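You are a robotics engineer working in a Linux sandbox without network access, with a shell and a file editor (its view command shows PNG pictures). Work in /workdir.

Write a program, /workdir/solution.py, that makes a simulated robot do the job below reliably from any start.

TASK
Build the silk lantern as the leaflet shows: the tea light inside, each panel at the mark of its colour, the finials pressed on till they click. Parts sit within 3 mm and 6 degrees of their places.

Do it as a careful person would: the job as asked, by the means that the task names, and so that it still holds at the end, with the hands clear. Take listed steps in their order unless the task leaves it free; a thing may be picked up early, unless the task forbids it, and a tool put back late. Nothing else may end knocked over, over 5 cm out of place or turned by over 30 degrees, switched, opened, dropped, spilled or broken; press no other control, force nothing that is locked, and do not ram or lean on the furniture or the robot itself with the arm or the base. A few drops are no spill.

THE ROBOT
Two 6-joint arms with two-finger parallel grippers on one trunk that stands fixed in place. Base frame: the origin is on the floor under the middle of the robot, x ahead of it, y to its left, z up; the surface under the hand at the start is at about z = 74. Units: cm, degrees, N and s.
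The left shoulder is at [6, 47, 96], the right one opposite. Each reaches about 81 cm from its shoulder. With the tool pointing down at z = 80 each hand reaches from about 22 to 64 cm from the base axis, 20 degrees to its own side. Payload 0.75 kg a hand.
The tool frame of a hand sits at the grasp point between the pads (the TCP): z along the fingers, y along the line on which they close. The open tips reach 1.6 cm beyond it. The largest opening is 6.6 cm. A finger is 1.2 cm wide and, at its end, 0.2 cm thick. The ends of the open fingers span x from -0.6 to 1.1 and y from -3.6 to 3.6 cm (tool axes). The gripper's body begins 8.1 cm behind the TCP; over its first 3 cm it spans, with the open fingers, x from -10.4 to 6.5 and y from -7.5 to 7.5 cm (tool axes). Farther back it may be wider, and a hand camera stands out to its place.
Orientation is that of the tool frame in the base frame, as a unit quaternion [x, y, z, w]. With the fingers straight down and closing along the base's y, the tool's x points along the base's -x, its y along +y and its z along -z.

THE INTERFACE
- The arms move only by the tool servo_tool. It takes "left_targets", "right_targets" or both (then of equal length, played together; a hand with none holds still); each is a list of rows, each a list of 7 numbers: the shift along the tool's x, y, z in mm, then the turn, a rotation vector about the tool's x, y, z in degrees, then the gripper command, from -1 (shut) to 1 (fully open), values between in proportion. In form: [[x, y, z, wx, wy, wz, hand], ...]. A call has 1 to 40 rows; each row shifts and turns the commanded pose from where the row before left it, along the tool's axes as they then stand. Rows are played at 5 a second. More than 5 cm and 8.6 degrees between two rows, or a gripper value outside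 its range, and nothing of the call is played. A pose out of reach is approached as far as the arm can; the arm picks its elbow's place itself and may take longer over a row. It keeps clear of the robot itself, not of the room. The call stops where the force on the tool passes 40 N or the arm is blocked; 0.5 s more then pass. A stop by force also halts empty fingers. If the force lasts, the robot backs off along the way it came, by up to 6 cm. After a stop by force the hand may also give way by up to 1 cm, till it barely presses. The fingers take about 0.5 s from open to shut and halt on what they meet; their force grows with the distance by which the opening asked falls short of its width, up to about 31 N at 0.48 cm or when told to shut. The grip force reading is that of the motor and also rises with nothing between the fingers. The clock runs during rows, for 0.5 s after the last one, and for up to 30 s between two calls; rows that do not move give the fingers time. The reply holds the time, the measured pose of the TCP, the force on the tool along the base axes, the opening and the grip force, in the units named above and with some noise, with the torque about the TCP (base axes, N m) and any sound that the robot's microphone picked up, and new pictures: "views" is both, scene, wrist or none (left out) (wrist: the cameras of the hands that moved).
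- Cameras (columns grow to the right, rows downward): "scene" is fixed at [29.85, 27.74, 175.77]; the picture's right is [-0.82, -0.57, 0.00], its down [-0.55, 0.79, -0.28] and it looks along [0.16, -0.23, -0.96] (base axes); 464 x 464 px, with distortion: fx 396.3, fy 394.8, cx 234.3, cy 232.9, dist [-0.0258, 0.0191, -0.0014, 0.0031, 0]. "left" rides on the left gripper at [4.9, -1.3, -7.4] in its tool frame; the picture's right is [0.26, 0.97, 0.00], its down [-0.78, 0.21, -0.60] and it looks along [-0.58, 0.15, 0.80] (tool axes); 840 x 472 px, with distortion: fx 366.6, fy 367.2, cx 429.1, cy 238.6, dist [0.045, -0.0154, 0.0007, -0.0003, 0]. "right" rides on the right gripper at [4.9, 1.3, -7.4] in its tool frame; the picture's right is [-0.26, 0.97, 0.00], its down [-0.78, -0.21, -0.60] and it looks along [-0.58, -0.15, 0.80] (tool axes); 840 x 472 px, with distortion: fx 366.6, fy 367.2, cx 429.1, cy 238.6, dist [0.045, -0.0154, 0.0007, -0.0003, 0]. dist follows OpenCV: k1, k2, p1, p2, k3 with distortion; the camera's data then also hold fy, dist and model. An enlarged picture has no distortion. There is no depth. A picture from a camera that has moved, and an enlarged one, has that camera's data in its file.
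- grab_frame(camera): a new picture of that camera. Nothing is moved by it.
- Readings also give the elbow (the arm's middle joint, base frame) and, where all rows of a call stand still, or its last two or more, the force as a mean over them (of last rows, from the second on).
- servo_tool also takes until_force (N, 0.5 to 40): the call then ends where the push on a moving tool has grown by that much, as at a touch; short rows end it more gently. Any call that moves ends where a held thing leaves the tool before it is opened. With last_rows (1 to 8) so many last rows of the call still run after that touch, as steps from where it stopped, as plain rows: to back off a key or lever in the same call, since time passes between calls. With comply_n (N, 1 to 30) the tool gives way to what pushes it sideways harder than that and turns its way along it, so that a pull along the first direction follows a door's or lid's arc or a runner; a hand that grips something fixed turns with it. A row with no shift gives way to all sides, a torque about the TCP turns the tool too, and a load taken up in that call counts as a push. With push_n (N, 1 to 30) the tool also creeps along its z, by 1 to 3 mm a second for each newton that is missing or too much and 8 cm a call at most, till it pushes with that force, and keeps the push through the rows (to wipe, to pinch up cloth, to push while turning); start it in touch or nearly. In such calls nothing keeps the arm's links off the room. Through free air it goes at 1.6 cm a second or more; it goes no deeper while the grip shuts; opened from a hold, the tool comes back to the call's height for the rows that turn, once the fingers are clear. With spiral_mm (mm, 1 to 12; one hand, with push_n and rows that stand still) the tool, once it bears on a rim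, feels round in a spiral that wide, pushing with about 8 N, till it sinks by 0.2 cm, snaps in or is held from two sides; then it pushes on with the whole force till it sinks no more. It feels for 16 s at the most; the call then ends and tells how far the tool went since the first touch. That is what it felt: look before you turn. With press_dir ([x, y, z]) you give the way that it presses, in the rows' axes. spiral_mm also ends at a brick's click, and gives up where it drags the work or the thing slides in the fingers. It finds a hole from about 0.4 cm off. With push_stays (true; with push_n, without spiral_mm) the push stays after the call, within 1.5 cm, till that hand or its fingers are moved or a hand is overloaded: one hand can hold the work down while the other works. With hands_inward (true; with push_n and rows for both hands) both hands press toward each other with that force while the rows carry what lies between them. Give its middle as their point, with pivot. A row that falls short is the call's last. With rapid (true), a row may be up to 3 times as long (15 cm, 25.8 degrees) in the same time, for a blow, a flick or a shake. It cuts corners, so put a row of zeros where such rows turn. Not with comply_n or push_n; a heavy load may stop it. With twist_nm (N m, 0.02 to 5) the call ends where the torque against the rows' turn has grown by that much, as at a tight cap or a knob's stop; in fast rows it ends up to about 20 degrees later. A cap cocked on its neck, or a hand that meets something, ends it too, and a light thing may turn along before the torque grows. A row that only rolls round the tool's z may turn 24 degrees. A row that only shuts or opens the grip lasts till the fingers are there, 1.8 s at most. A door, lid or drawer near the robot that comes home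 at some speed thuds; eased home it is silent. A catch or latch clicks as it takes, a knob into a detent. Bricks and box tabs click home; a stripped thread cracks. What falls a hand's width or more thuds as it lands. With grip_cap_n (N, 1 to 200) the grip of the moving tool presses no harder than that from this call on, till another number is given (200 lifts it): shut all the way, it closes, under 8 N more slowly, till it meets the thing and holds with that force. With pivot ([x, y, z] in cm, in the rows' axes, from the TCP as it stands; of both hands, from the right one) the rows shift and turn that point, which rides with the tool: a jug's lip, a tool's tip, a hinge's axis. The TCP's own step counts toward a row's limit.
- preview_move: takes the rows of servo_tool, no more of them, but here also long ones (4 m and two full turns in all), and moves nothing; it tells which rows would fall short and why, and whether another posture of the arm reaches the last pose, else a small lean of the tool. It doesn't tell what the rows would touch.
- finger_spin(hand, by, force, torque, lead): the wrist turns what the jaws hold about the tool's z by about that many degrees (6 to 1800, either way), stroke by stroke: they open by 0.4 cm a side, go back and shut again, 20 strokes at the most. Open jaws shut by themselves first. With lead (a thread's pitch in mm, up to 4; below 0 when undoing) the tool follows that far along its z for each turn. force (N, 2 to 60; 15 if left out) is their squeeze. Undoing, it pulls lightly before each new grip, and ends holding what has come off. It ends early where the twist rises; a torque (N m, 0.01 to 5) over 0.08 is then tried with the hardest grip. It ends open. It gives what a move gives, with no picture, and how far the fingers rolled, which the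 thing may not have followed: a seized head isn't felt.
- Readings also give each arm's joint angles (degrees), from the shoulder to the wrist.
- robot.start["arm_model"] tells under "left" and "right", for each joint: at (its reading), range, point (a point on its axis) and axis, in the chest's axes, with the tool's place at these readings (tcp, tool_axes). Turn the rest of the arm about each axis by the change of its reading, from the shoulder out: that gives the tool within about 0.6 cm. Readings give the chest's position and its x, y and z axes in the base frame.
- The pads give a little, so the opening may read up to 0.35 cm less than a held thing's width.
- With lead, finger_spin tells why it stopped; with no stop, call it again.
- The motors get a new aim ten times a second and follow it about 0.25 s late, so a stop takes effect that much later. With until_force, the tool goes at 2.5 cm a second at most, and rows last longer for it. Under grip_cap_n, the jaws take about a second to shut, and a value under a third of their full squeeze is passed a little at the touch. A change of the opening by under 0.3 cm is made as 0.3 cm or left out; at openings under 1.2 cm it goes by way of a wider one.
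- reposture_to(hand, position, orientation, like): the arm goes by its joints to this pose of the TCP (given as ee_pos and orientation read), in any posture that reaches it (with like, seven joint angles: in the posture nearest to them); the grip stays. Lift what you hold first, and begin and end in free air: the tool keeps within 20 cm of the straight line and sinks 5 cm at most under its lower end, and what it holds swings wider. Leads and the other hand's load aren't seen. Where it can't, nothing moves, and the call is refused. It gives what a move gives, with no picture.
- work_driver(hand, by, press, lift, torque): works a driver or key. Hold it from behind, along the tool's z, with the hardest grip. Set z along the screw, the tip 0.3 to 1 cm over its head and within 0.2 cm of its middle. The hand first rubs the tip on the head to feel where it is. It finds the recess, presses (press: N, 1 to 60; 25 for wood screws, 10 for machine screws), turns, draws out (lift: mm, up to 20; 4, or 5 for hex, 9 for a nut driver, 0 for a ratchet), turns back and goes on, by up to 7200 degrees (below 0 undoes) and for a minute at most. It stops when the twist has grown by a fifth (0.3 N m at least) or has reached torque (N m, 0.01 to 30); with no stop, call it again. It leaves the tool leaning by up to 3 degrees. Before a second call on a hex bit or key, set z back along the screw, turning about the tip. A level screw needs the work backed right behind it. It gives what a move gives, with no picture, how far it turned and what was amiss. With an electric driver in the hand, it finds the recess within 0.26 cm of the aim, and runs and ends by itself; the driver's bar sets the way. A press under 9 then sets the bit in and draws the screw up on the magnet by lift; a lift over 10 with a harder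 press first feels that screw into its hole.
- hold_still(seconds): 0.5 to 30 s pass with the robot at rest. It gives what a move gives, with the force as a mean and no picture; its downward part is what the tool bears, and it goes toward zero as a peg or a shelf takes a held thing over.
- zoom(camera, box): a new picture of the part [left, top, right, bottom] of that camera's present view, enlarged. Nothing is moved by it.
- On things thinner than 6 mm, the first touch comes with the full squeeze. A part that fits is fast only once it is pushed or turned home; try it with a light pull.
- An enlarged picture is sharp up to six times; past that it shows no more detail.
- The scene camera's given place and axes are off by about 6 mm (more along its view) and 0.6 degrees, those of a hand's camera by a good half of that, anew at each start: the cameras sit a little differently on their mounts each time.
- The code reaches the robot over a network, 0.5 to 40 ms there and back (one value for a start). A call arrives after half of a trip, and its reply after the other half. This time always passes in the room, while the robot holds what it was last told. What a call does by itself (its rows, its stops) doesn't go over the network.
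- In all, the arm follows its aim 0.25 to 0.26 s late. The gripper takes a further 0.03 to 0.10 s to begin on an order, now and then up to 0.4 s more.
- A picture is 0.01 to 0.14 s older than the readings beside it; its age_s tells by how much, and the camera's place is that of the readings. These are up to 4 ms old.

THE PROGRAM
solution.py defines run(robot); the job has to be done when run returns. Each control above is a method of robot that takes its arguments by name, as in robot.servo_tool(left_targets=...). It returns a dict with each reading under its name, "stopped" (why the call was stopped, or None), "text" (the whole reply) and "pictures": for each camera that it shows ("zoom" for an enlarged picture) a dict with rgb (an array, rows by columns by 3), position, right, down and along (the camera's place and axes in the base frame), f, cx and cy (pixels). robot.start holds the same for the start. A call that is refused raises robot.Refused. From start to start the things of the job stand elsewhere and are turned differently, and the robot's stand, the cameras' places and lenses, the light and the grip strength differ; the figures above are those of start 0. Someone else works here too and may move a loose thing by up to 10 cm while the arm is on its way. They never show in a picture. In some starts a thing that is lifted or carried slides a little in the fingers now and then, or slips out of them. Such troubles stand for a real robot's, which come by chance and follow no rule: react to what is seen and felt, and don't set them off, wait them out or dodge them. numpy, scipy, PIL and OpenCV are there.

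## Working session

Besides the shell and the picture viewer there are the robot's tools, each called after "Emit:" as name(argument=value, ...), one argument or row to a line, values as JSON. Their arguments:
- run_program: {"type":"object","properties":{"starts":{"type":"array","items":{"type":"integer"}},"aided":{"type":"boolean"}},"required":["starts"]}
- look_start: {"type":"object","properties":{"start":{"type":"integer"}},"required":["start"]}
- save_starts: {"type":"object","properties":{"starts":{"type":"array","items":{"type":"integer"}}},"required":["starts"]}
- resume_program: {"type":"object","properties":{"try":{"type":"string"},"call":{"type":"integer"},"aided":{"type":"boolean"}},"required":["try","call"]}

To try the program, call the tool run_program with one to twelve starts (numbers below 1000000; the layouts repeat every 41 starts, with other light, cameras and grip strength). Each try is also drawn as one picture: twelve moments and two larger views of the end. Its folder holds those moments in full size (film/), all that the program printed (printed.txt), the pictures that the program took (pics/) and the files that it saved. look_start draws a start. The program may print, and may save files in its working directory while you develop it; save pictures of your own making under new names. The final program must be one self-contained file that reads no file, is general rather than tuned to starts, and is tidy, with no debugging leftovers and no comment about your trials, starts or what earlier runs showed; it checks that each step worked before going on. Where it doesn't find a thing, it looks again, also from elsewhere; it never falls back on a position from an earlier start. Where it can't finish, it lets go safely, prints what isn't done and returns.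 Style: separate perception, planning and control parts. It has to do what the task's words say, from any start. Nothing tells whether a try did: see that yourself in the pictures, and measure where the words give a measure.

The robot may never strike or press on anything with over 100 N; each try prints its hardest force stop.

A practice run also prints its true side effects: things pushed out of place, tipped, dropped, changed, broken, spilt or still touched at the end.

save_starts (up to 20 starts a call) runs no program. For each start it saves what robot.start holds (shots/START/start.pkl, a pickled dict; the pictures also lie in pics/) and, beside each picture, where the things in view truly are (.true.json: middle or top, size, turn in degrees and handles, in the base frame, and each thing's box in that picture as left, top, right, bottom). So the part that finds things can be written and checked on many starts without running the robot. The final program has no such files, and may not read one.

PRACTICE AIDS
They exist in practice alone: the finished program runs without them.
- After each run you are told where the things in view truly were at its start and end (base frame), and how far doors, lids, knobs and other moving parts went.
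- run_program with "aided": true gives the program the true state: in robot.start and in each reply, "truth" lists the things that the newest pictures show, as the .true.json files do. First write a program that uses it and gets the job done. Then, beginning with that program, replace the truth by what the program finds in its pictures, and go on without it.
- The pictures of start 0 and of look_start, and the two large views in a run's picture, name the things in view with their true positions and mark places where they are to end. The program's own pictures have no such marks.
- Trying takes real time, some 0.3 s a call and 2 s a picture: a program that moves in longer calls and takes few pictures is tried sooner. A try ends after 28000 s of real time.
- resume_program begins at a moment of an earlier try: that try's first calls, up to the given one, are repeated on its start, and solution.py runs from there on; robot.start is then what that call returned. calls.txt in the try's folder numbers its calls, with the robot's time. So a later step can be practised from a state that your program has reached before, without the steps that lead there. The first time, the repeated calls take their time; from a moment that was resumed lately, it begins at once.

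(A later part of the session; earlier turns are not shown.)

```bash
cd /workdir; cat src/c_perception.py src/d_scene.py
```

```text
# =============================================================================
# Perception
# =============================================================================

# Materials by log red/green, log green/blue and log brightness against the table: mean and spread.
FEATURES = np.array([[1, -1, 0], [0, 1, -1], BRIGHT], np.float32)
MATERIALS = {"table": ((0, 0, -.05), (.022, .022, .3)), "finger": ((.1, -.03, -1.2), (.03, .03, .2)),
             "brown": ((.34, .12, -.53), (.05, .045, .2)), "wood": ((.28, .26, -.15), (.06, .06, .3)),
             "shade": ((.34, .3, -1.1), (.09, .12, .25)), "gold": ((.31, .69, -.28), (.06, .11, .3)),
             "white": ((.12, -.02, .3), (.04, .04, .2)), "flame": ((.27, .38, -.07), (.06, .08, .25)),
             "yellow": ((.22, 1.08, -.3), (.07, .22, .35)), "red": ((1.2, -.1, -.7), (.22, .12, .35)),
             "blue": ((-.39, -.6, -.5), (.12, .12, .35)), "black": ((.14, -.05, -1.2), (.05, .05, .3))}


class View:
    """One picture of a hand camera. Points are given in the camera's frame."""

    BINS = 8

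    def __init__(self, picture):
        self.rgb = picture["rgb"]
        self.height, self.width = self.rgb.shape[:2]
        self.focal = np.array([picture["f"], picture.get("fy", picture["f"])])
        self.centre = np.array([picture["cx"], picture["cy"]]) - .5
        self.dist = np.array(picture.get("dist", np.zeros(5)), float)
        self.linear = (65535 * (np.arange(256) / 255) ** 2.2).astype(np.uint16)[self.rgb]
        self.hidden = np.zeros((self.height, self.width), np.uint8)
        self.colour = self.distances = None

    def log_rgb(self):
        return np.log(cv2.GaussianBlur(self.rgb.astype(np.float32), (0, 0), 1.) + 12)

    def project(self, points):
        k1, k2, p1, p2, _ = self.dist
        depth = np.maximum(points[..., 2], .3)
        x, y = points[..., 0] / depth, points[..., 1] / depth
        r2 = np.minimum(x * x + y * y, 2.)
        gain = 1 + r2 * (k1 + r2 * k2)
        bent = np.stack([x * gain + 2 * p1 * x * y + p2 * (r2 + 2 * x * x),
                         y * gain + p1 * (r2 + 2 * y * y) + 2 * p2 * x * y], axis=-1)
        return bent * self.focal + self.centre

    def jacobian(self, points, origin):
        """Pixels per step of the body that carries the points, shape (n, 2, 6)."""
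        shifts = (self.project(points[:, None] + 1e-3 * np.eye(3)) - self.project(points)[:, None]) / 1e-3
        shifts = shifts.transpose(0, 2, 1)
        return np.concatenate([shifts, np.cross((points - origin)[:, None], shifts)], axis=2)

    def cover(self, points):
        hull = cv2.convexHull(np.clip(self.project(points), -5000, 5000).astype(np.int32))
        cv2.fillConvexPoly(self.hidden, hull, 1)
        cv2.polylines(self.hidden, [hull], True, 1, 9)

    def read(self, image, pixels):
        columns = np.clip(pixels[..., 0] + .5, 0, self.width - 1).astype(int)
        rows = np.clip(pixels[..., 1] + .5, 0, self.height - 1).astype(int)
        return image[rows, columns]

    def shows(self, pixels):
        inside = np.all((pixels > 3) & (pixels < [self.width - 4, self.height - 4]), axis=-1)
        return inside & (self.read(self.hidden, pixels) == 0)

    def balance(self, finger_pixels):
        """Takes the colour of the table as the reference; the fingers tell roughly what it is."""
        features = cv2.transform(self.log_rgb(), FEATURES)
        reference = np.median(self.read(features, finger_pixels), axis=0) - MATERIALS["finger"][0]
        for reach in (.06, .03):
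            sample = features[::4, ::4][self.hidden[::4, ::4] == 0]
            sample = sample[np.all(np.abs(sample - reference) < (reach, reach, .7), axis=1)]
            if len(sample) > 300:
                reference = np.median(sample, axis=0)
        self.colour = (features - reference.astype(np.float32)).astype(np.float16)

    def material(self, name, pixels=None):
        """How much some pixels, or all of them, look like the material, from 0 to 1."""
        if name.startswith("not "):
            return 1 - self.material(name[4:], pixels)
        mean, spread = np.array(MATERIALS[name], np.float32)
        away = ((self.colour if pixels is None else self.read(self.colour, pixels)) - mean) / spread
        return 1 / (1 + (np.einsum("...i,...i", away, away) / 5) ** 3)

    def pixels_of(self, name):
        return (self.material(name) > .5) & (self.hidden == 0)

    def rays(self, pixels):
        matrix = np.array([[self.focal[0], 0, self.centre[0]], [0, self.focal[1], self.centre[1]], [0, 0, 1]])
        flat = cv2.undistortPoints(pixels[:, None].astype(float), matrix, self.dist)[:, 0]
        return np.c_[flat, np.ones(len(flat))]

    def edge_distances(self):
        """For each of several directions, the distance to the nearest edge, in quarter pixels."""
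        if self.distances is None:
            log = self.log_rgb()
            dx, dy = (cv2.Sobel(log, cv2.CV_32F, *order, scale=1000 / 8) for order in ((1, 0), (0, 1)))
            edges = (cv2.Canny(dx.astype(np.int16), dy.astype(np.int16), 14, 30, L2gradient=True) > 0)
            edges &= self.hidden == 0
            doubled = np.arctan2(2 * (dx * dy)[edges].sum(1), (dx * dx - dy * dy)[edges].sum(1))
            maps = np.ones((self.BINS, self.height, self.width), np.uint8)
            for k in range(self.BINS):
                maps[k][edges] = np.abs(wrapped(doubled / 2 - k * np.pi / self.BINS, np.pi)) > 22 * DEG
            self.distances = np.array([cv2.convertScaleAbs(np.minimum(cv2.distanceTransform(m, cv2.DIST_L2, 3), 99), alpha=4)
                                       for m in maps])
        return self.distances

    def find_edges(self, pixels, normals, keys, reach):
        """The offset of the best edge near each pixel along its normal, and its contrast."""
        offsets = np.arange(-np.ceil(reach) - 3, np.ceil(reach) + 3.1, .5)
        tangents = normals[:, ::-1] * [1, -1]
        line = pixels[:, None] + offsets[:, None] * normals[:, None]
        profile = np.mean([cv2.remap(self.linear, (line + along * tangents[:, None]).astype(np.float32),
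                                     None, cv2.INTER_LINEAR, borderMode=cv2.BORDER_REPLICATE)
                           for along in (-1.5, -.5, .5, 1.5)], axis=0) / 65535
        slope = gaussian_filter1d(profile, 1.5, axis=1, order=1)
        level = gaussian_filter1d(profile, 3., axis=1) + .012
        relative, keyed = slope / level, np.any(keys, axis=1)[:, None]
        contrast = np.where(keyed, np.einsum("nkc,nc->nk", relative, keys), norm(relative, axis=2) / 3 ** .5)
        peaks = (contrast >= np.roll(contrast, 1, axis=1)) & (contrast >= np.roll(contrast, -1, axis=1))
        merit = np.sqrt(np.maximum(contrast, 0)) * np.exp(-(offsets / reach) ** 2)
        merit *= peaks & (np.abs(offsets) <= reach + .5)
        best, rows = np.clip(merit.argmax(axis=1), 4, len(offsets) - 5), np.arange(len(pixels))
        # Blur acts on linear light, so that is where the edge's exact place is taken from.
        direction = np.where(keyed, keys, relative[rows, best]) / level[rows, best]
        rise = np.einsum("nkc,nc->nk", slope, direction)
        near = best[:, None] + np.arange(-2, 3)
        top = near[rows, rise[rows[:, None], near].argmax(axis=1)]
        before, peak, after = rise[rows, top - 1], rise[rows, top], rise[rows, top + 1]
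        fraction = np.clip(.5 * (before - after) / np.minimum(before - 2 * peak + after, -1e-9), -1, 1)
        return offsets[top] + .5 * fraction, np.where(merit.max(axis=1) > 0, contrast[rows, best], 0)


def blocked(eye, points, boxes, shrink):
    """Which points lie behind one of the boxes, seen from the eye."""
    rays = points - eye
    rays = np.where(np.abs(rays) < 1e-9, 1e-9, rays)[:, None]
    half = boxes[:, 1] - shrink
    first, second = (boxes[:, 0] - half - eye) / rays, (boxes[:, 0] + half - eye) / rays
    enter, leave = np.minimum(first, second).max(axis=2), np.maximum(first, second).min(axis=2)
    return np.any((enter < leave) & (enter < 1) & (leave > 0), axis=1)


Fit = namedtuple("Fit", "pose information pull seen matched")


class Fitter:
    """Fits one shape to one view. Poses are in the camera's frame."""

    FLOOR = np.r_[[.008] * 3, [.04 * DEG] * 3]

    def __init__(self, view, shape, others=()):
        self.view, self.shape, self.others = view, shape, others

    def in_sight(self, points, own_pose=None):
        """Which of some points nothing hides."""
        clear = self.view.shows(self.view.project(points)) & (points[:, 2] > 1.5)
        bodies = [(boxes, pose, -.04) for boxes, pose in self.others]
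        if own_pose is not None and len(self.shape.boxes):
            bodies.append((self.shape.boxes, own_pose, .04))
        for boxes, pose, shrink in bodies:
            back = inverse(pose)
            clear[clear] = ~blocked(back[:3, 3], carry(back, points[clear]), boxes, shrink)
        return clear

    def likeness(self, poses, exact=False):
        """How well the colours agree at each of the poses, and what share of the spots is in sight."""
        view, shape = self.view, self.shape
        turned = poses[:, :3, :3].transpose(0, 2, 1)
        points = shape.spot @ turned + poses[:, None, :3, 3]
        pixels = view.project(points)
        facing = np.sum(points * (shape.facing @ turned), axis=2) <= 0
        shown = self.in_sight(points.reshape(-1, 3)).reshape(facing.shape) if exact else view.shows(pixels)
        shown &= facing
        scores = []
        for material in np.unique(shape.material):
            these = shape.material == material
            values = view.material(material, pixels[:, these]) * shown[:, these]
            scores.append((values.sum(axis=1) + .25) / (shown[:, these].sum(axis=1) + .5))
        return np.prod(scores, axis=0) ** (1 / len(scores)), shown.sum(axis=1) / facing.sum(axis=1)

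    def samples(self, pose):
        """The edge samples to be seen, their keys, and the pixels of edge each stands for."""
        shape = self.shape
        sight = inverse(pose)[:3, 3] - shape.point
        front1, front2 = np.sum(sight * shape.face1, axis=1) > 0, np.sum(sight * shape.face2, axis=1) > 0
        index = np.flatnonzero((front1 != front2) | (front1 & shape.crease))
        index = index[self.in_sight(carry(pose, shape.point[index]), pose)]
        ends = [self.view.project(carry(pose, shape.point[index] + sign * shape.length[index, None]
                                        * shape.tangent[index] / 2)) for sign in (1, -1)]
        lengths = norm(ends[0] - ends[1], axis=1)
        strides = np.floor(np.cumsum(np.minimum(lengths, 3)) / 3)
        keep = np.diff(strides, prepend=0) > 0
        index, lengths = index[keep], np.maximum(lengths[keep], 3)
        flat = np.all(shape.face1[index] == shape.face2[index], axis=1)
        keyed = flat | (front1 != front2)[index]
        return index, shape.key[index] * keyed[:, None], lengths

    def traces(self, pose, index):
        """Pixels, edge normals (towards the keyed side) and Jacobians of some samples."""
        points = carry(pose, self.shape.point[index])
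        jacobian = self.view.jacobian(points, pose[:3, 3])
        tangents, sides = (np.einsum("nij,nj->ni", jacobian[:, :, :3], vectors[index] @ pose[:3, :3].T)
                           for vectors in (self.shape.tangent, self.shape.side))
        normals = tangents[:, ::-1] * [1, -1] / (norm(tangents, axis=1, keepdims=True) + 1e-9)
        normals *= np.where(np.sum(normals * sides, axis=1) < 0, -1, 1)[:, None]
        return self.view.project(points), normals, jacobian

    def search(self, prior, spread, rng):
        """A few poses within the prior's spread at which the outline lies on edges."""
        index, _, lengths = self.samples(prior)
        if len(index) < 6:
            return []
        index = index[np.searchsorted(np.cumsum(lengths), (np.arange(130) + .5) / 130 * lengths.sum())]
        _, _, jacobian = self.traces(prior, index)
        root = np.linalg.cholesky(spread + 1e-10 * np.eye(6))
        pixels_per_sigma, axes = np.linalg.svd((jacobian @ root).reshape(-1, 6) / len(index) ** .5,
                                               full_matrices=False)[1:]
        if pixels_per_sigma[0] < 1.2:
            return [prior]
        root = root @ axes.T
        cloud = rng.normal(size=(int(np.clip(400 * pixels_per_sigma[0], 1200, 6000)), 6)) * 1.3
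        blur = max(2., .45 * pixels_per_sigma[0])
        while True:
            scores = self.chamfer(prior, index, cloud @ root.T, blur) - .004 * np.sum(cloud ** 2, axis=1)
            cloud = cloud[np.argsort(-scores)]
            leaders = cloud[distinct(cloud[:400] * pixels_per_sigma, blur, 40)]
            if blur < 1.6:
                break
            blur *= .62
            jitter = np.minimum(blur / (pixels_per_sigma + 1e-9), .6)
            parents = leaders[(rng.random(1000) ** 2 * len(leaders)).astype(int)]
            cloud = np.vstack([leaders, parents + rng.normal(size=parents.shape) * jitter * .7])
        leaders = leaders[distinct(leaders * pixels_per_sigma, 3., 3)]
        return [prior] + [nudged(prior, root @ leader) for leader in leaders]

    def chamfer(self, pose, index, steps, blur):
        """How well the samples lie on edges of their direction after each of the steps."""
        view, normals = self.view, self.traces(pose, index)[1]
        bins = np.round(np.arctan2(normals[:, 1], normals[:, 0]) / np.pi * view.BINS).astype(int) % view.BINS
        turns = Rotation.from_rotvec(steps[:, 3:]).as_matrix() @ pose[:3, :3]
        points = self.shape.point[index] @ turns.transpose(0, 2, 1) + (pose[:3, 3] + steps[:, :3])[:, None]
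        pixels = view.project(points.astype(np.float32))
        columns = np.clip(pixels[..., 0] + .5, 0, view.width - 1).astype(int)
        rows = np.clip(pixels[..., 1] + .5, 0, view.height - 1).astype(int)
        closeness = 1 / (1 + (view.edge_distances()[bins, rows, columns] / (4 * blur)) ** 2)
        return np.where(view.shows(pixels), closeness, .3).mean(axis=1)

    def refine(self, pose, prior, spread):
        """Pulls the shape onto the nearest edges."""
        stiffness = np.linalg.inv(spread + 1e-10 * np.eye(6))
        for stage, reach in enumerate((3.5, 2.5, 2., 1.5)):
            if stage in (0, 2):
                index, keys, lengths = self.samples(pose)
                if len(index) < 6:
                    return None
            pixels, normals, jacobian = self.traces(pose, index)
            offsets, contrast = self.view.find_edges(pixels, normals, keys, reach)
            rows = np.einsum("ni,nij->nj", normals, jacobian)
            trust = contrast ** 2 / (contrast ** 2 + .012 ** 2)
            away, step = step_between(prior, pose), np.zeros(6)
            for tolerance in (reach, .6 * reach, .45 * reach):
                weights = trust / (1 + ((offsets - rows @ step) / tolerance) ** 2) ** 2
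                # The samples of one line share their bias, so a long line counts for little more.
                shared = np.bincount(self.shape.line[index], weights)[self.shape.line[index]]
                weights /= .4 ** 2 + shared * .2 ** 2
                information = (rows.T * weights) @ rows
                pull = (rows.T * weights) @ offsets
                step = np.linalg.solve(information + stiffness, pull - stiffness @ away)
            pose = nudged(pose, step)
        hits = trust * np.exp(-.5 * ((offsets - rows @ step) / .8) ** 2)
        self.debug = pixels, hits, offsets - rows @ step, index, contrast
        soften = np.linalg.inv(2 * np.eye(6) + information * self.FLOOR ** 2)
        return Fit(pose, soften @ information, soften @ (pull - information @ step), lengths.sum(),
                   hits @ lengths / lengths.sum())

    def locate(self, prior, spread, rng):
        """The best fit within the prior's spread, or None if too little would be in sight."""
        stiffness = np.linalg.inv(spread + 1e-10 * np.eye(6))

        def merit(fit):
            away = step_between(prior, fit.pose)
            return fit.matched - .004 * away @ stiffness @ away

        fits = [self.refine(pose, prior, spread) for pose in self.search(prior, spread, rng)]
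        return max(filter(None, fits), key=merit, default=None)


def distinct(points, spacing, most):
    """Indices of the first points that keep the spacing from those before them."""
    free, chosen = np.ones(len(points), bool), []
    while free.any() and len(chosen) < most:
        chosen.append(free.argmax())
        free &= norm(points - points[chosen[-1]], axis=1) > spacing
    return chosen


def doubt(shift, angle, offset=(0, 0, 0)):
    """The covariance of a pose that lies at `offset` from a point known to so many cm and degrees."""
    root = lever(offset) * np.r_[np.broadcast_to(shift, 3), np.broadcast_to(angle, 3) * DEG]
    return root @ root.T


class Node:
    """A pose that the filter estimates, relative to its parent or else to the robot's base."""

    def __init__(self, scene):
        self.scene, self.parent, self.local = scene, None, np.eye(4)
        self.block = slice(6 * len(scene.nodes), 6 * len(scene.nodes) + 6)
        scene.nodes.append(self)
        scene.covariance = np.pad(scene.covariance, (0, 6))

    def pose(self):
        return self.parent.pose() @ self.local if self.parent else self.local

    def jacobian(self):
        """The step of the pose for a step of the filter's state."""
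        if self.parent:
            rotation = self.parent.pose()[:3, :3]
            jacobian = lever(rotation @ self.local[:3, 3]) @ self.parent.jacobian()
        else:
            rotation, jacobian = np.eye(3), np.zeros((6, len(self.scene.covariance)))
        jacobian[:, self.block] = both_axes(rotation)
        return jacobian

    def correct(self, step):
        self.local = nudged(self.local, step)

    def fade(self, keep):
        self.scene.covariance[self.block] *= keep
        self.scene.covariance[:, self.block] *= keep

    def loosen(self, spread):
        self.scene.covariance[self.block, self.block] += spread

    def reset(self, parent, local, spread):
        self.parent, self.local = parent, local
        self.fade(0)
        self.loosen(spread)


class Thing(Node):
    """A part or a board. Its slack is how far it may shift without being lost from sight."""

    def __init__(self, scene, name, kind, shape):
        super().__init__(scene)
        self.name, self.kind, self.shape = name, kind, shape
        self.known, self.slack = False, None

    def put(self, parent, local, spread, slack):
        self.reset(parent, local, spread)
        self.known, self.slack = True, slack

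    def centre(self):
        return carry(self.pose(), self.shape.middle)


class Limb(Node):
    """An arm's readings and their errors: an offset in each joint, a little flex, the camera's mount."""

    OFFSETS = np.array([1., .7, .7, 2.2, 1.5, 3.]) * DEG
    FLEX = doubt(.04, .1)

    def __init__(self, scene, name, start):
        super().__init__(scene)
        self.name, self.kinematics = name, Kinematics(name)
        self.offsets, self.joints = np.zeros(6), None
        self.loosen(np.diag(self.OFFSETS ** 2))
        self.tool, self.camera, self.fingers = Node(scene), Node(scene), Node(scene)
        self.tool.reset(self, np.eye(4), self.FLEX)
        self.fingers.reset(self.tool, np.eye(4), doubt(.03, .1))
        picture = start["pictures"][name]
        axes = Rotation.from_matrix(np.array([picture[axis] for axis in ("right", "down", "along")]).T)
        mount = inverse(self.read_pose(start)) @ pose_of(picture["position"], axes.as_matrix())
        self.camera.reset(self.tool, mount, doubt(.35, .3))
        self.read(start)

    def read_pose(self, reply):
        return pose_of(reply[self.name + "_ee_pos"],
                       Rotation.from_quat(reply[self.name + "_orientation"]).as_matrix())

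    def read(self, reply):
        """Takes the joint angles from a reply; they and the pose are both rounded, so both are used."""
        rough = self.kinematics.from_readings(reply[self.name + "_joint angles"])
        pose, jacobian = self.kinematics.chain(rough)
        weights = np.diag(doubt(.005, .04)) ** -.5
        self.assume(rough + np.linalg.lstsq(
            np.vstack([jacobian * weights[:, None], np.eye(6) / (.03 * DEG)]),
            np.r_[step_between(pose, self.read_pose(reply)) * weights, np.zeros(6)], rcond=None)[0])
        self.gap = reply[self.name + "_finger_gap"]
        self.force = np.array(reply.get(self.name + "_mean force", reply[self.name + "_wrist_force"]))

    def assume(self, joints):
        """The farther the joints go, the less is known of the flex."""
        if self.joints is not None:
            keep = np.exp(-np.abs(joints - self.joints) @ [1, 1, 1, .5, .5, .3] / (60 * DEG))
            self.tool.local = between(np.eye(4), self.tool.local, keep)
            self.tool.fade(keep)
            self.tool.loosen(self.FLEX * (1 - keep ** 2))
        self.joints = joints

    def pose(self):
        return self.kinematics.tool(self.joints + self.offsets)

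    def jacobian(self):
        jacobian = np.zeros((6, len(self.scene.covariance)))
        jacobian[:, self.block] = self.kinematics.chain(self.joints + self.offsets)[1]
        return jacobian

    def correct(self, step):
        self.offsets = self.offsets + step

    def joints_for(self, poses):
        """The joint readings at which the tool truly has these poses."""
        return self.kinematics.solve(poses @ inverse(self.tool.local)) - self.offsets

    def tool_at(self, joints):
        return self.kinematics.tool(joints + self.offsets) @ self.tool.local


class Scene:
    """A Kalman filter over the errors of both arms and the poses of all things."""

    def __init__(self, start):
        self.nodes, self.covariance = [], np.zeros((0, 0))
        self.limbs = {name: Limb(self, name, start) for name in ("left", "right")}
        post, finial = post_shape(), finial_shape()
        self.base = Thing(self, "base", "base", base_shape())
        self.boards = [Thing(self, "post board", "board", board_shape(14, 11.5)),
                       Thing(self, "panel board", "board", board_shape(14, 7.5))]
        self.light = Thing(self, "tea light", "light", light_shape())
        self.posts = [Thing(self, "post", "post", post) for _ in range(4)]
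        self.panels = {colour: Thing(self, colour + " panel", "panel", panel_shape(colour))
                       for colour in COLOURS}
        self.frame = Thing(self, "top frame", "frame", frame_shape())
        self.finials = [Thing(self, "finial", "finial", finial) for _ in range(4)]
        self.things = [node for node in self.nodes if isinstance(node, Thing)]

    def read(self, reply):
        for limb in self.limbs.values():
            limb.read(reply)

    @contextmanager
    def supposing(self):
        """Whatever is learnt within this block is forgotten after it."""
        covariance, states = self.covariance.copy(), [dict(vars(node)) for node in self.nodes]
        yield
        self.covariance = covariance
        for node, state in zip(self.nodes, states):
            vars(node).update(state)

    def known(self):
        return [thing for thing in self.things if thing.known]

    def relative(self, camera, node):
        """A node's pose in a camera's frame, and its Jacobian."""
        eye, pose = camera.pose(), node.pose()
        jacobian = node.jacobian() - lever(pose[:3, 3] - eye[:3, 3]) @ camera.jacobian()
        return inverse(eye) @ pose, both_axes(eye[:3, :3].T) @ jacobian

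    def expect(self, camera, node):
        pose, jacobian = self.relative(camera, node)
        return pose, jacobian @ self.covariance @ jacobian.T

    def surprise(self, camera, node, fit):
        """Chi-square of a fit against what was expected."""
        pose, spread = self.expect(camera, node)
        away = step_between(pose, fit.pose)
        return away @ np.linalg.solve(np.eye(6) + fit.information @ spread, fit.information) @ away

    def absorb(self, camera, node, fit):
        total = np.zeros(len(self.covariance))
        for _ in range(3):
            pose, jacobian = self.relative(camera, node)
            across = self.covariance @ jacobian.T
            gain = across @ np.linalg.inv(np.eye(6) + fit.information @ jacobian @ across)
            step = gain @ (fit.information @ (step_between(pose, fit.pose) + jacobian @ total) + fit.pull)
            for each in self.nodes:
                each.correct((step - total)[each.block])
            total = step
        self.covariance -= gain @ fit.information @ across.T
        self.covariance = (self.covariance + self.covariance.T) / 2

    def solids(self, but=()):
        """The boxes and poses of all known things and of both hands."""
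        solids = [(thing.shape.boxes, thing.pose()) for thing in self.known() if thing not in but]
        return solids + [(Gripper.boxes(limb.gap), limb.tool.pose())
                         for limb in self.limbs.values() if limb not in but]

    def ground(self, points):
        """The height of the table or of a board under each point."""
        heights = np.full(len(points), TABLE)
        for board in self.boards:
            if board.known:
                inside = np.abs(carry(inverse(board.pose()), points)[:, :2]) < board.shape.boxes[0, 1, :2]
                heights[inside.all(axis=1)] = TABLE + BOARD_THICK
        return heights
```

```bash
cd /workdir; cat src/e_eyes.py src/f_planning.py src/g_control.py
```

```text
def lying(height, radius, tip=90):
    """The pose of a turned or square part on its side, its middle over the origin."""
    return pose_of(EZ * radius) @ spin(EY, tip * DEG) @ pose_of(-EZ * height / 2)


# The ways in which a thing may rest on the table or on a board, and the doubt in its height and tilt.
Rest = namedtuple("Rest", "pose height tilt")
FLAT = Rest(np.eye(4), .02, .1)
RAISED = pose_of(EZ * BOARD_THICK / 2)
RESTS = {"base": [FLAT], "board": [FLAT],
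         "light": [Rest(RAISED, .5, 14), Rest(RAISED @ lying(1.9, 1.9), .5, 10)],
         "post": [Rest(RAISED, .4, .1), Rest(RAISED @ lying(POST_HEIGHT, 1.1), .5, 5)],
         "panel": [Rest(pose_of(EZ * BOARD_THICK), .05, 2)],
         "frame": [Rest(pose_of(EZ * 2), .2, 1), Rest(RAISED, .5, 4)],
         "finial": [Rest(RAISED, .4, .1), Rest(RAISED @ lying(2.1, .9), .4, 4),
                    Rest(RAISED @ lying(2.1, 1.2, 125), .3, 12)]}
WORK_AREA = np.array([(18, -58), (72, 58)])


def flat_poses(cloud, z):
    """Poses from rows of x, y and yaw."""
    poses = np.tile(np.eye(4), (len(cloud), 1, 1))
    poses[:, :3, :3] = Rotation.from_rotvec(np.outer(cloud[:, 2], EZ)).as_matrix()
    poses[:, :2, 3], poses[:, 2, 3] = cloud[:, :2], z
    return poses


def table_grid(spacing, z=TABLE):
    axes = [np.arange(low, high, spacing) for low, high in WORK_AREA.T]
    return np.stack(np.meshgrid(*axes, [z], indexing="ij"), axis=-1)[:, :, 0]


class Eyes:
    """Turns pictures into knowledge of the scene."""

    CELL = .5

    def __init__(self, scene):
        self.scene, self.rng = scene, np.random.default_rng(0)
        self.lenses, self.table_views = {}, []
        self.marks = np.zeros((4, len(COLOURS)))

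    def view(self, limb, picture):
        """Prepares a picture; the open fingers in the first one tell how the camera is mounted."""
        view, scene = View(picture), self.scene
        view.limb, view.joints = limb, limb.joints
        if limb.name not in self.lenses and limb.gap > 5:
            fitter = Fitter(view, Gripper.shape(limb.gap))
            fit = fitter.locate(*scene.expect(limb.camera, limb.fingers), self.rng)
            if fit and fit.matched > .7:
                scene.absorb(limb.camera, limb.fingers, fit)
                self.lenses[limb.name] = view
        tool = inverse(limb.camera.local)
        for side in (1, -1):
            for sections in (Gripper.FINGER, Gripper.KNUCKLE):
                view.cover(carry(tool, Gripper.corners(sections, limb.gap, side)))
        view.balance(view.project(carry(tool, [(.8, side * (limb.gap / 2 + .3), z)
                                               for side in (1, -1) for z in (0, -1, -2)])))
        self.table_views.append((limb, limb.joints, np.packbits(view.pixels_of("table"), axis=1)))
        return view

    @contextmanager
    def back_to(self, view):
        """Within this block the arm is taken to stand as it did for the picture."""
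        now = view.limb.joints
        view.limb.assume(view.joints)
        yield
        view.limb.assume(now)

    def fitter(self, view, thing):
        back = inverse(view.limb.camera.pose())
        return Fitter(view, thing.shape, [(boxes, back @ pose)
                                          for boxes, pose in self.scene.solids(but=(thing, view.limb))])

    def measure(self, view, thing, slack):
        """The fit of a thing near its expected pose; False if it is not there, None if out of sight."""
        scene, camera, fitter = self.scene, view.limb.camera, self.fitter(view, thing)
        prior, spread = scene.expect(camera, thing)
        if fitter.samples(prior)[2].sum() < 25 + 16 * thing.shape.radius:
            return None
        frame = inverse(camera.pose()) @ (thing.parent.pose() if thing.parent else np.eye(4))
        slack = both_axes(frame[:3, :3]) @ slack @ both_axes(frame[:3, :3]).T
        fit = fitter.locate(prior, spread + .02 * slack, self.rng)
        if slack.any() and (not fit or fit.matched < .7 or scene.surprise(camera, thing, fit) > 20):
            wide = fitter.locate(prior, spread + slack, self.rng)
            if wide and (not fit or wide.matched > fit.matched + .04):
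                fit = wide
        self.note(view, thing, fitter, fit)
        return bool(fit and fit.matched > .5 and fitter.likeness(fit.pose[None], True)[0][0] > .35) and fit

    def note(self, view, thing, fitter, fit):
        pass

    def track(self, view, thing):
        """Refines a known thing's pose. False if it is not there, None if the view cannot tell."""
        fit = self.measure(view, thing, thing.slack)
        if fit:
            if self.scene.surprise(view.limb.camera, thing, fit) > 20:
                thing.loosen(thing.slack)
            self.accept(view, thing, fit)
        return fit and True

    def accept(self, view, thing, fit):
        self.scene.absorb(view.limb.camera, thing, fit)
        if thing is self.scene.base:
            fitter = self.fitter(view, thing)
            for votes, quarter in zip(self.marks, QUARTERS):
                points = carry(fit.pose @ quarter, [(6.45, y, PLATE_TOP + .03) for y in np.linspace(-1.4, 1.4, 5)])
                pixels = view.project(points[fitter.in_sight(points, fit.pose)])
                votes += [view.material(colour, pixels).sum() for colour in COLOURS]

    def mark_colours(self):
        """The colour on each side of the base, or None while that is in doubt."""
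        orders = sorted(itertools.permutations(range(4)), key=lambda order: -self.marks[range(4), order].sum())
        lead = self.marks[range(4), orders[0]].sum() - self.marks[range(4), orders[1]].sum()
        return [COLOURS[k] for k in orders[0]] if lead > 3 else None

    def guesses(self, view, thing, rest, most):
        """A few poses of a thing at rest at which its colours agree with the picture, with their scores."""
        fitter, shape, rng, count = self.fitter(view, thing), thing.shape, self.rng, 3000
        eye, anchor = view.limb.camera.pose(), shape.material[0]
        rows, columns = np.nonzero(view.pixels_of(anchor))
        if len(rows) < 5:
            return []
        chosen = rng.integers(len(rows), size=count)
        rays = view.rays(np.c_[columns[chosen], rows[chosen]]) @ eye[:3, :3].T
        spots = carry(rest.pose, shape.spot[rng.choice(np.flatnonzero(shape.material == anchor), count)])
        yaws = rng.uniform(0, 2 * np.pi, count)
        hits = eye[:3, 3] + rays * ((TABLE + spots[:, 2] - eye[2, 3]) / np.minimum(rays[:, 2], -.3))[:, None]
        cloud = np.c_[(hits - Rotation.from_rotvec(np.outer(yaws, EZ)).apply(spots))[:, :2], yaws]
        sizes = max(1, shape.radius / 7) * np.array([1, 1, 1 / (norm(spots[:, :2], axis=1).max() + .3)])
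        for jitter, children in ((.5, 25), (.25, 25), (.1, 3), (0, 0)):
            cloud = cloud[np.all((cloud[:, :2] > WORK_AREA[0]) & (cloud[:, :2] < WORK_AREA[1]), axis=1)]
            if not len(cloud):
                return []
            poses = flat_poses(cloud, TABLE) @ rest.pose
            scores, shown = fitter.likeness(inverse(eye) @ poses, exact=not children)
            scores *= np.minimum(shown / .75, 1)
            order = np.argsort(-scores)[:1500]
            leaders = cloud[order[distinct(cloud[order, :2], .6, 50)]]
            if children:
                brood = np.repeat(leaders, children, axis=0)
                cloud = np.vstack([leaders, brood + rng.normal(size=brood.shape) * jitter * sizes])
        order = order[scores[order] > .55]
        return [(scores[k], poses[k]) for k in order[distinct(cloud[order, :2], 1.8, most)]]

    def lay(self, thing, pose, rest):
        """Enters a thing at a guessed pose."""
        turning = 0 if thing.shape.round and rest is RESTS[thing.kind][0] else 3 + 20 / thing.shape.radius
        offset = pose[:3, 3] - carry(pose, thing.shape.middle)
        thing.put(None, pose, doubt((.6, .6, rest.height), (rest.tilt, rest.tilt, turning), offset),
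                  doubt((.4, .4, rest.height / 2), (rest.tilt / 2, rest.tilt / 2, turning / 2), offset))

    def examine(self, thing, pose, rest, views):
        """How well two views bear out a guess, the first view being its source, and their fits."""
        fits = []
        with self.scene.supposing():
            self.lay(thing, pose, rest)
            for view in views:
                with self.back_to(view):
                    fit = len(fits) < 3 and self.measure(view, thing, np.zeros((6, 6)))
                    if fit and fit.matched > .62 and self.scene.surprise(view.limb.camera, thing, fit) < 25:
                        self.scene.absorb(view.limb.camera, thing, fit)
                        fits.append((view, fit))
                if not fits:
                    break
            centre = thing.centre()
        return sum(sorted(fit.matched for _, fit in fits)[-2:]) / 2, centre, fits

    def find(self, things, views):
        """Looks all over some pictures for things of one shape whose poses are unknown."""
        thing, guesses, found = things[0], [], []
        for rank, rest in enumerate(RESTS[thing.kind]):
            for view in views:
                with self.back_to(view):
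                    guesses += [(score, pose, rank, view)
                                for score, pose in self.guesses(view, thing, rest, len(things) + 1)]
        for _, pose, rank, view in sorted(guesses, key=lambda guess: -guess[0])[:4 + 5 * len(things)]:
            centre, rest = carry(pose, thing.shape.middle), RESTS[thing.kind][rank]
            if self.is_taken(thing, centre) or any(
                    norm(centre - other[1]) < 1.5 and other[0] > .8 and other[4] is rest for other in found):
                continue
            score, centre, fits = self.examine(thing, pose, rest, sorted(views, key=lambda other: other is not view))
            found.append((score - .02 * rank, centre, fits, pose, rest))
        for score, centre, fits, pose, rest in sorted(found, key=lambda entry: -entry[0]):
            thing = next((each for each in things if not each.known), None)
            if thing and score > (.8 if thing.kind == "board" else .68) and not self.is_taken(thing, centre):
                self.lay(thing, pose, rest)
                if thing is self.scene.base:
                    self.marks[:] = 0
                for view, fit in fits:
                    with self.back_to(view):
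                        self.accept(view, thing, fit)

    def is_taken(self, thing, centre):
        """Whether a thing with its middle there would lie within another thing."""
        for other in self.scene.known():
            if (other.kind == "board") == (thing.kind == "board"):
                away = np.abs(carry(inverse(other.pose()), centre) - other.shape.middle)
                if np.all(away < np.abs(other.shape.point - other.shape.middle).max(axis=0) + .6):
                    return True
        return False

    def bare_table(self):
        """The cells of the work area in which the bare table top was seen."""
        cells = table_grid(self.CELL)
        bare = np.zeros(cells.shape[:2], bool)
        for limb, joints, packed in self.table_views:
            lens, table = self.lenses[limb.name], np.unpackbits(packed, axis=1)
            points = carry(inverse(limb.tool_at(joints) @ limb.camera.local), cells)
            pixels = lens.project(points)
            inside = np.all((pixels > 0) & (pixels < (lens.width, lens.height)), axis=-1) & (points[..., 2] > 1)
            bare |= inside & (lens.read(table, pixels) > 0)
        return bare


# =============================================================================
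# Planning
# =============================================================================

class Trouble(Exception):
    """A step did not go as planned."""


DOWN = np.diag([-1., 1, -1])


def grasp(point, tilt, depth):
    """A tool pose that closes along a thing's y, with `point` on the pads, `depth` from their tips.

    A positive tilt puts the camera on the hand's high side.
    """
    rotation = turn(EY * tilt * DEG) @ DOWN
    return pose_of(point - rotation @ (Gripper.PAD_MIDDLE, 0, Gripper.TIP - depth), rotation)


def backed(pose, distance):
    """A tool pose drawn back along the fingers."""
    return pose @ pose_of(-EZ * distance)


def raised(poses, height):
    return pose_of(EZ * height) @ poses


def both_ways(*tilts):
    return sorted({*tilts, *(-tilt for tilt in tilts)})


# Per kind of part: its width in the grip, the opening to take it with, the lift that frees it,
# how far above its seat it first meets the lantern, and its grasps with what each costs in sight.
Handling = namedtuple("Handling", "width opening lift entry grasps")
HANDLING = {
    "light": Handling(3.8, 5.4, 1.5, PLATE_TOP - SEAT,
                      [(grasp(EZ * 1.3, tilt, .65), 0) for tilt in both_ways(0, 10, 20, 30)]),
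    "post": Handling(2.2, 4.2, 1.5, ROD_TOP - SEAT,
                     [(grasp(EZ * 8.2, tilt, .9), max(0, -8 - tilt, tilt - 20) / 15)
                      for tilt in both_ways(0, 8, 15, 22, 30, 38, 46, 90)]),
    "panel": Handling(.3, 2.4, 2.5, POST_HEIGHT,
                      [(grasp(np.array([x, 0, 8.3]), tilt, .8), (x + 2) / 5 + max(0, -tilt) / 20)
                       for x in (-2, -1, 0, 1, 2) for tilt in both_ways(0, 10, 20, 30, 40)]),
    "frame": Handling(3.0, 4.4, 1.5, ROD_TOP - SEAT - POST_HEIGHT,
                      [(grasp(np.array([0, y, .5]), tilt, .35), abs(tilt) / 20)
                       for y in (5.1, -5.1) for tilt in both_ways(0, 10, 20, 30)]),
    "finial": Handling(1.8, 3.2, 1.5, ROD_TOP - SEAT - POST_HEIGHT - FRAME_THICK,
                       [(grasp(EZ * .9, tilt, .65 - min(abs(tilt), 45) / 300), max(0, -tilt) / 40)
                        for tilt in both_ways(0, 10, 20, 32, 45, 60, 90)])}
HOVER = 4.5


class Obstacles:
    """Solid boxes and the table, for measuring how much room is left around a set of balls."""

    def __init__(self, solids):
        frames = np.array([pose @ pose_of(centre) for boxes, pose in solids for centre, _ in boxes])
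        self.centres, self.axes = frames[:, :3, 3], frames[:, :3, :3]
        self.halves = np.concatenate([boxes[:, 1] for boxes, _ in solids])

    def room(self, balls, pose):
        points, radii = carry(pose, balls[:, :3]), balls[:, 3]
        low, high = points.min(axis=0) - 4, points.max(axis=0) + 4
        extent = np.einsum("nij,nj->ni", np.abs(self.axes), self.halves)
        near = np.all((self.centres + extent > low) & (self.centres - extent < high), axis=1)
        outside = np.abs((points - self.centres[near, None]) @ self.axes[near]) - self.halves[near, None]
        distances = norm(np.maximum(outside, 0), axis=2) + np.minimum(outside.max(axis=2), 0)
        return min(np.min(distances - radii, initial=3), np.min(points[:, 2] - radii) - TABLE)


Leg = namedtuple("Leg", "limb variant grasp target final")


class Planner:
    """Chooses where to look from, how to take and bring the parts, and the ways between."""

    RELAY = 4.
    CLEAR_HEIGHT = TABLE + 15.5

    def __init__(self, scene, eyes):
        self.scene, self.eyes, self.stands = scene, eyes, {}

    @staticmethod
    def strain(limb, tools):
        """Grows as the joints near their limits, and is infinite beyond them."""
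        margin = limb.kinematics.margin(limb.joints_for(tools))
        return np.where(margin > 0, np.exp(-np.abs(margin) / (7 * DEG)), np.inf)

    def effort(self, limb, tools, rise):
        """The cost of working at tool poses, from which the hand has to rise and to draw back."""
        tilt = np.arccos(np.clip(-tools[..., 2, 2], -1, 1))
        cost, down = np.full(tilt.shape, np.inf), tilt < 56 * DEG
        tools = tools[down]
        cost[down] = (tilt[down] / (30 * DEG)) ** 2 + np.max(
            [self.strain(limb, poses) for poses in (tools, raised(tools, rise), backed(tools, HOVER))], axis=0)
        return cost

    def hand_fits(self, obstacles, tool, opening, rise):
        balls = Gripper.balls(opening)
        poses = [tool, *(backed(tool, back) for back in (1.5, 3, HOVER)),
                 *(raised(tool, height) for height in np.arange(rise, 0, -2.5))]
        return all(obstacles.room(balls, pose) > 0 for pose in poses)

    # ---- Ways -----------------------------------------------------------------------------------

    def load(self, limb, gap):
        """Balls around a hand and what it holds, in the tool frame, and what is in their way."""
        held = [thing for thing in self.scene.known() if thing.parent is limb.tool]
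        balls = [Gripper.balls(gap)]
        for thing in held:
            lining = np.vstack([box_balls(centre, half, .9, .2) for centre, half in thing.shape.boxes])
            balls.append(np.c_[carry(thing.local, lining[:, :3]), lining[:, 3]])
        return np.vstack(balls), Obstacles(self.scene.solids(but=(limb, *held)))

    def lifts(self, limb, joints, balls):
        """Postures above the given one, the first being itself, each with its lowest point."""
        tool, postures = limb.tool_at(joints), [joints]
        inward = limb.kinematics.shoulder - tool[:3, 3]
        inward = np.r_[inward[:2], 0] / norm(inward[:2])
        amounts = np.arange(0, 16, 1.)
        for height in (3, 6, 9, 12, 15, 19):
            high = raised(tool, height)
            for poses in ([shifted(high, inward * amount) for amount in amounts],
                          [nudged(high, np.r_[0, 0, 0, np.cross(EZ, inward) * amount / 20]) for amount in amounts]):
                solutions = limb.joints_for(np.array(poses))
                fine = np.flatnonzero(limb.kinematics.margin(solutions) > 0)
                if len(fine) and not np.allclose(solutions[fine[0]], postures[-1]):
                    postures.append(solutions[fine[0]])
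        return [(posture, np.min(carry(limb.tool_at(posture), balls[:, :3])[:, 2])) for posture in postures]

    def route(self, limb, goal, gap):
        """Joint postures that lead clear of everything to a tool pose, high up if it is far."""
        start, end = limb.joints, limb.joints_for(goal)
        if not limb.kinematics.margin(end) > -6 * DEG:
            raise Trouble("out of reach")
        balls, obstacles = self.load(limb, gap)
        ends = [(pose[:3, 3], obstacles.room(balls, pose)) for pose in (limb.tool.pose(), goal)]

        def length(a, b):
            step = step_between(limb.tool_at(a), limb.tool_at(b))
            return norm(step[:3]) + 10 * np.abs(b - a).max()

        shortfalls = {}

        def shortfall(a, b):
            if (a.tobytes(), b.tobytes()) not in shortfalls:
                poses = [limb.tool_at(joints) for joints in np.linspace(a, b, 2 + int(length(a, b) / 1.2))]
                shortfalls[a.tobytes(), b.tobytes()] = max(
                    min(1.5, *(room - .15 + .2 * norm(pose[:3, 3] - point) for point, room in ends))
                    - obstacles.room(balls, pose) for pose in poses)
            return shortfalls[a.tobytes(), b.tobytes()]

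        options = []
        for (first, low1), (second, low2) in itertools.product(*(self.lifts(limb, joints, balls) for joints in (start, end))):
            span = norm((limb.tool_at(first) - limb.tool_at(second))[:2, 3])
            lowness = max(0, self.CLEAR_HEIGHT - low1) + max(0, self.CLEAR_HEIGHT - low2)
            cost = length(start, first) + length(first, second) + length(second, end) + lowness * np.clip(span / 4 - 1, 0, 3)
            options.append((cost, [start, first, second, end]))
        options = [way for _, way in sorted(options, key=lambda option: option[0])][:60]
        for tolerance in (0, .5, 1.):
            for way in options:
                if all(shortfall(way[k], way[k + 1]) <= tolerance for k in (0, 2, 1)):
                    return [b for a, b in zip(way, way[1:]) if a is not b]
        raise Trouble("no clear way")

    # ---- Viewpoints -----------------------------------------------------------------------------

    def standpoints(self, limb):
        """Tool poses in reach, high above the table."""
        if limb.name not in self.stands:
            poses = np.array([
                pose_of(limb.kinematics.shoulder * (1, 1, 0)) @ spin(EZ, -limb.kinematics.side * bearing * DEG)
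                @ pose_of((radius, 0, z)) @ spin(EY, -tilt * DEG) @ pose_of(rotation=DOWN)
                for bearing in range(-4, 70, 9) for radius in range(26, 63, 6) for z in (94, 101) for tilt in (0, 22)])
            poses = (poses[:, None] @ np.array([spin(EZ, k * np.pi / 6) for k in range(12)])).reshape(-1, 4, 4)
            fine = (self.strain(limb, poses) < .5) & (poses[:, 0, 3] > 22) & (poses[:, 0, 3] < 58)
            self.stands[limb.name] = poses[fine]
        return self.stands[limb.name]

    def sight(self, limb, tools, points):
        """How well each point is seen from each tool pose with the hand open, from 0 to 1."""
        cameras, lens = tools @ limb.camera.local, self.eyes.lenses[limb.name]
        rays = (points - cameras[:, None, :3, 3]).astype(np.float32)
        local, distances = rays @ cameras[:, :3, :3].astype(np.float32), norm(rays, axis=2)
        shown = lens.shows(lens.project(local)) & (local[..., 2] > 3)
        return shown * (rays[..., 2] / distances) ** 2 / (1 + (distances / 38) ** 4)

    def viewpoint(self, limb, points, weights, used):
        """The tool pose with the best sight of the weighted points that differs from those used."""
        tools = self.standpoints(limb)
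        worth = np.concatenate([self.sight(limb, part, points) @ weights for part in np.array_split(tools, 8)])
        joints = limb.joints_for(tools)
        worth /= 1 + .06 * np.abs(joints - limb.joints).max(axis=1)
        for view in used:
            if view.limb is limb:
                apart = norm((joints - view.joints) * [2, 2, 2, 1, 1, .5], axis=1)
                worth *= 1 - .6 * np.exp(-(apart / .5) ** 2)
        return tools[worth.argmax()], worth.max()


# =============================================================================
# Control
# =============================================================================

class Arm:
    """Moves one arm. Each joint is commanded ahead of its goal by what its friction holds back."""

    # How far the command leads each joint while that moves down and while it moves up.
    LEADS = np.array([[-.17, -1.9, -.25, -.05, -.3, -.1], [.17, .4, .5, .05, .1, .1]]) * DEG

    def __init__(self, robot, scene, limb):
        self.robot, self.scene, self.limb = robot, scene, limb
        self.leads, self.senses = self.LEADS.copy(), np.zeros(6, int)
        self.opening, self.command = Gripper.OPEN, limb.joints

    def synchronise(self):
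        """Makes the robot's commanded pose a known one."""
        kinematics, self.command = self.limb.kinematics, self.limb.joints
        pose = kinematics.tool(self.command)
        self.scene.read(self.robot.reposture_to(
            hand=self.limb.name, position=pose[:3, 3].tolist(),
            orientation=Rotation.from_matrix(pose[:3, :3]).as_quat().tolist(),
            like=kinematics.to_readings(self.command).tolist()))

    def lead(self, joints):
        lead = self.leads[self.senses, range(6)]
        reach = norm(self.limb.kinematics.wrist(self.limb.kinematics.tool(joints))[:2])
        lead[1] -= (reach - 50) * (.045, .02)[self.senses[1]] * DEG
        return lead

    def play(self, commands, **options):
        """Sends joint commands as rows. The reply to the last call is returned."""
        kinematics, steps = self.limb.kinematics, []
        for before, after in zip([self.command, *commands], commands):
            size = np.abs(step_between(kinematics.tool(before), kinematics.tool(after)))
            count = 1 + int(max(norm(size[:3]) / 4.7, norm(size[3:]) / (8.2 * DEG)))
            steps += list(np.linspace(before, after, count + 1)[1:])
        for first in range(0, len(steps), 40):
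            rows = []
            for joints in steps[first:first + 40]:
                step = inverse(kinematics.tool(self.command)) @ kinematics.tool(joints)
                rows.append(np.r_[10 * step[:3, 3], rotvec(step[:3, :3]) / DEG,
                                  2 * self.opening / Gripper.OPEN - 1].tolist())
                self.command = joints
            reply = self.robot.servo_tool(**{self.limb.name + "_targets": rows}, **options)
            self.scene.read(reply)
            if reply["stopped"]:
                self.synchronise()
                break
        return reply

    def follow(self, path, learn=.6, **options):
        """Takes the joints along a path, one posture a row. False if the move was stopped."""
        commands, turning_points = [], self.limb.joints
        for joints in path:
            ahead = (joints - turning_points) * (2 * self.senses - 1)
            reverse = ahead < -.05 * DEG
            self.senses = np.where(reverse, 1 - self.senses, self.senses)
            turning_points = np.where(reverse | (ahead > 0), joints, turning_points)
            commands.append(joints + self.lead(joints))
        before = self.limb.joints
        if self.play(commands, **options)["stopped"]:
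            return False
        error = self.command - self.limb.joints - self.lead(self.limb.joints)
        error = learn * np.clip(error, -.6 * DEG, .6 * DEG) * (np.abs(self.limb.joints - before) > .08 * DEG)
        self.leads[self.senses, range(6)] += error
        self.leads[1 - self.senses, range(6)] += error / 2
        return True

    @staticmethod
    def eased(seconds):
        """The parts of a move that are done after each row, with a soft start and end."""
        count = max(1, int(np.ceil(5 * seconds)))
        times = np.arange(1, count + 1) / count
        return (times + 3 * times * times * (3 - 2 * times)) / 4

    def travel(self, postures, speed=13.):
        """Goes through joint postures, pausing at each of them."""
        path, here = [], self.limb.joints
        for posture in postures:
            step = step_between(self.limb.tool_at(here), self.limb.tool_at(posture))
            seconds = .4 + max(norm(step[:3]) / speed, np.abs(posture - here).max() / (30 * DEG))
            path += [here + part * (posture - here) for part in self.eased(seconds)] + [posture]
            here = posture
        if not self.follow(path):
            raise Trouble("the arm met something on its way")

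    def glide(self, goal, speed=4., **options):
        """Moves the tool in a straight line. False if the move was stopped."""
        start = self.limb.tool.pose()
        step = step_between(start, goal)
        parts = self.eased(.2 + (norm(step[:3]) + 10 * norm(step[3:])) / speed)
        path = self.limb.joints_for(np.array([nudged(start, part * step) for part in parts]))
        if np.isnan(path).any():
            raise Trouble("out of reach")
        return self.follow(path, **options)

    def grip(self, opening, **options):
        self.opening = opening
        self.play([self.command] * 2, **options)

    def picture(self):
        return self.play([self.command], views="wrist")["pictures"][self.limb.name]
```

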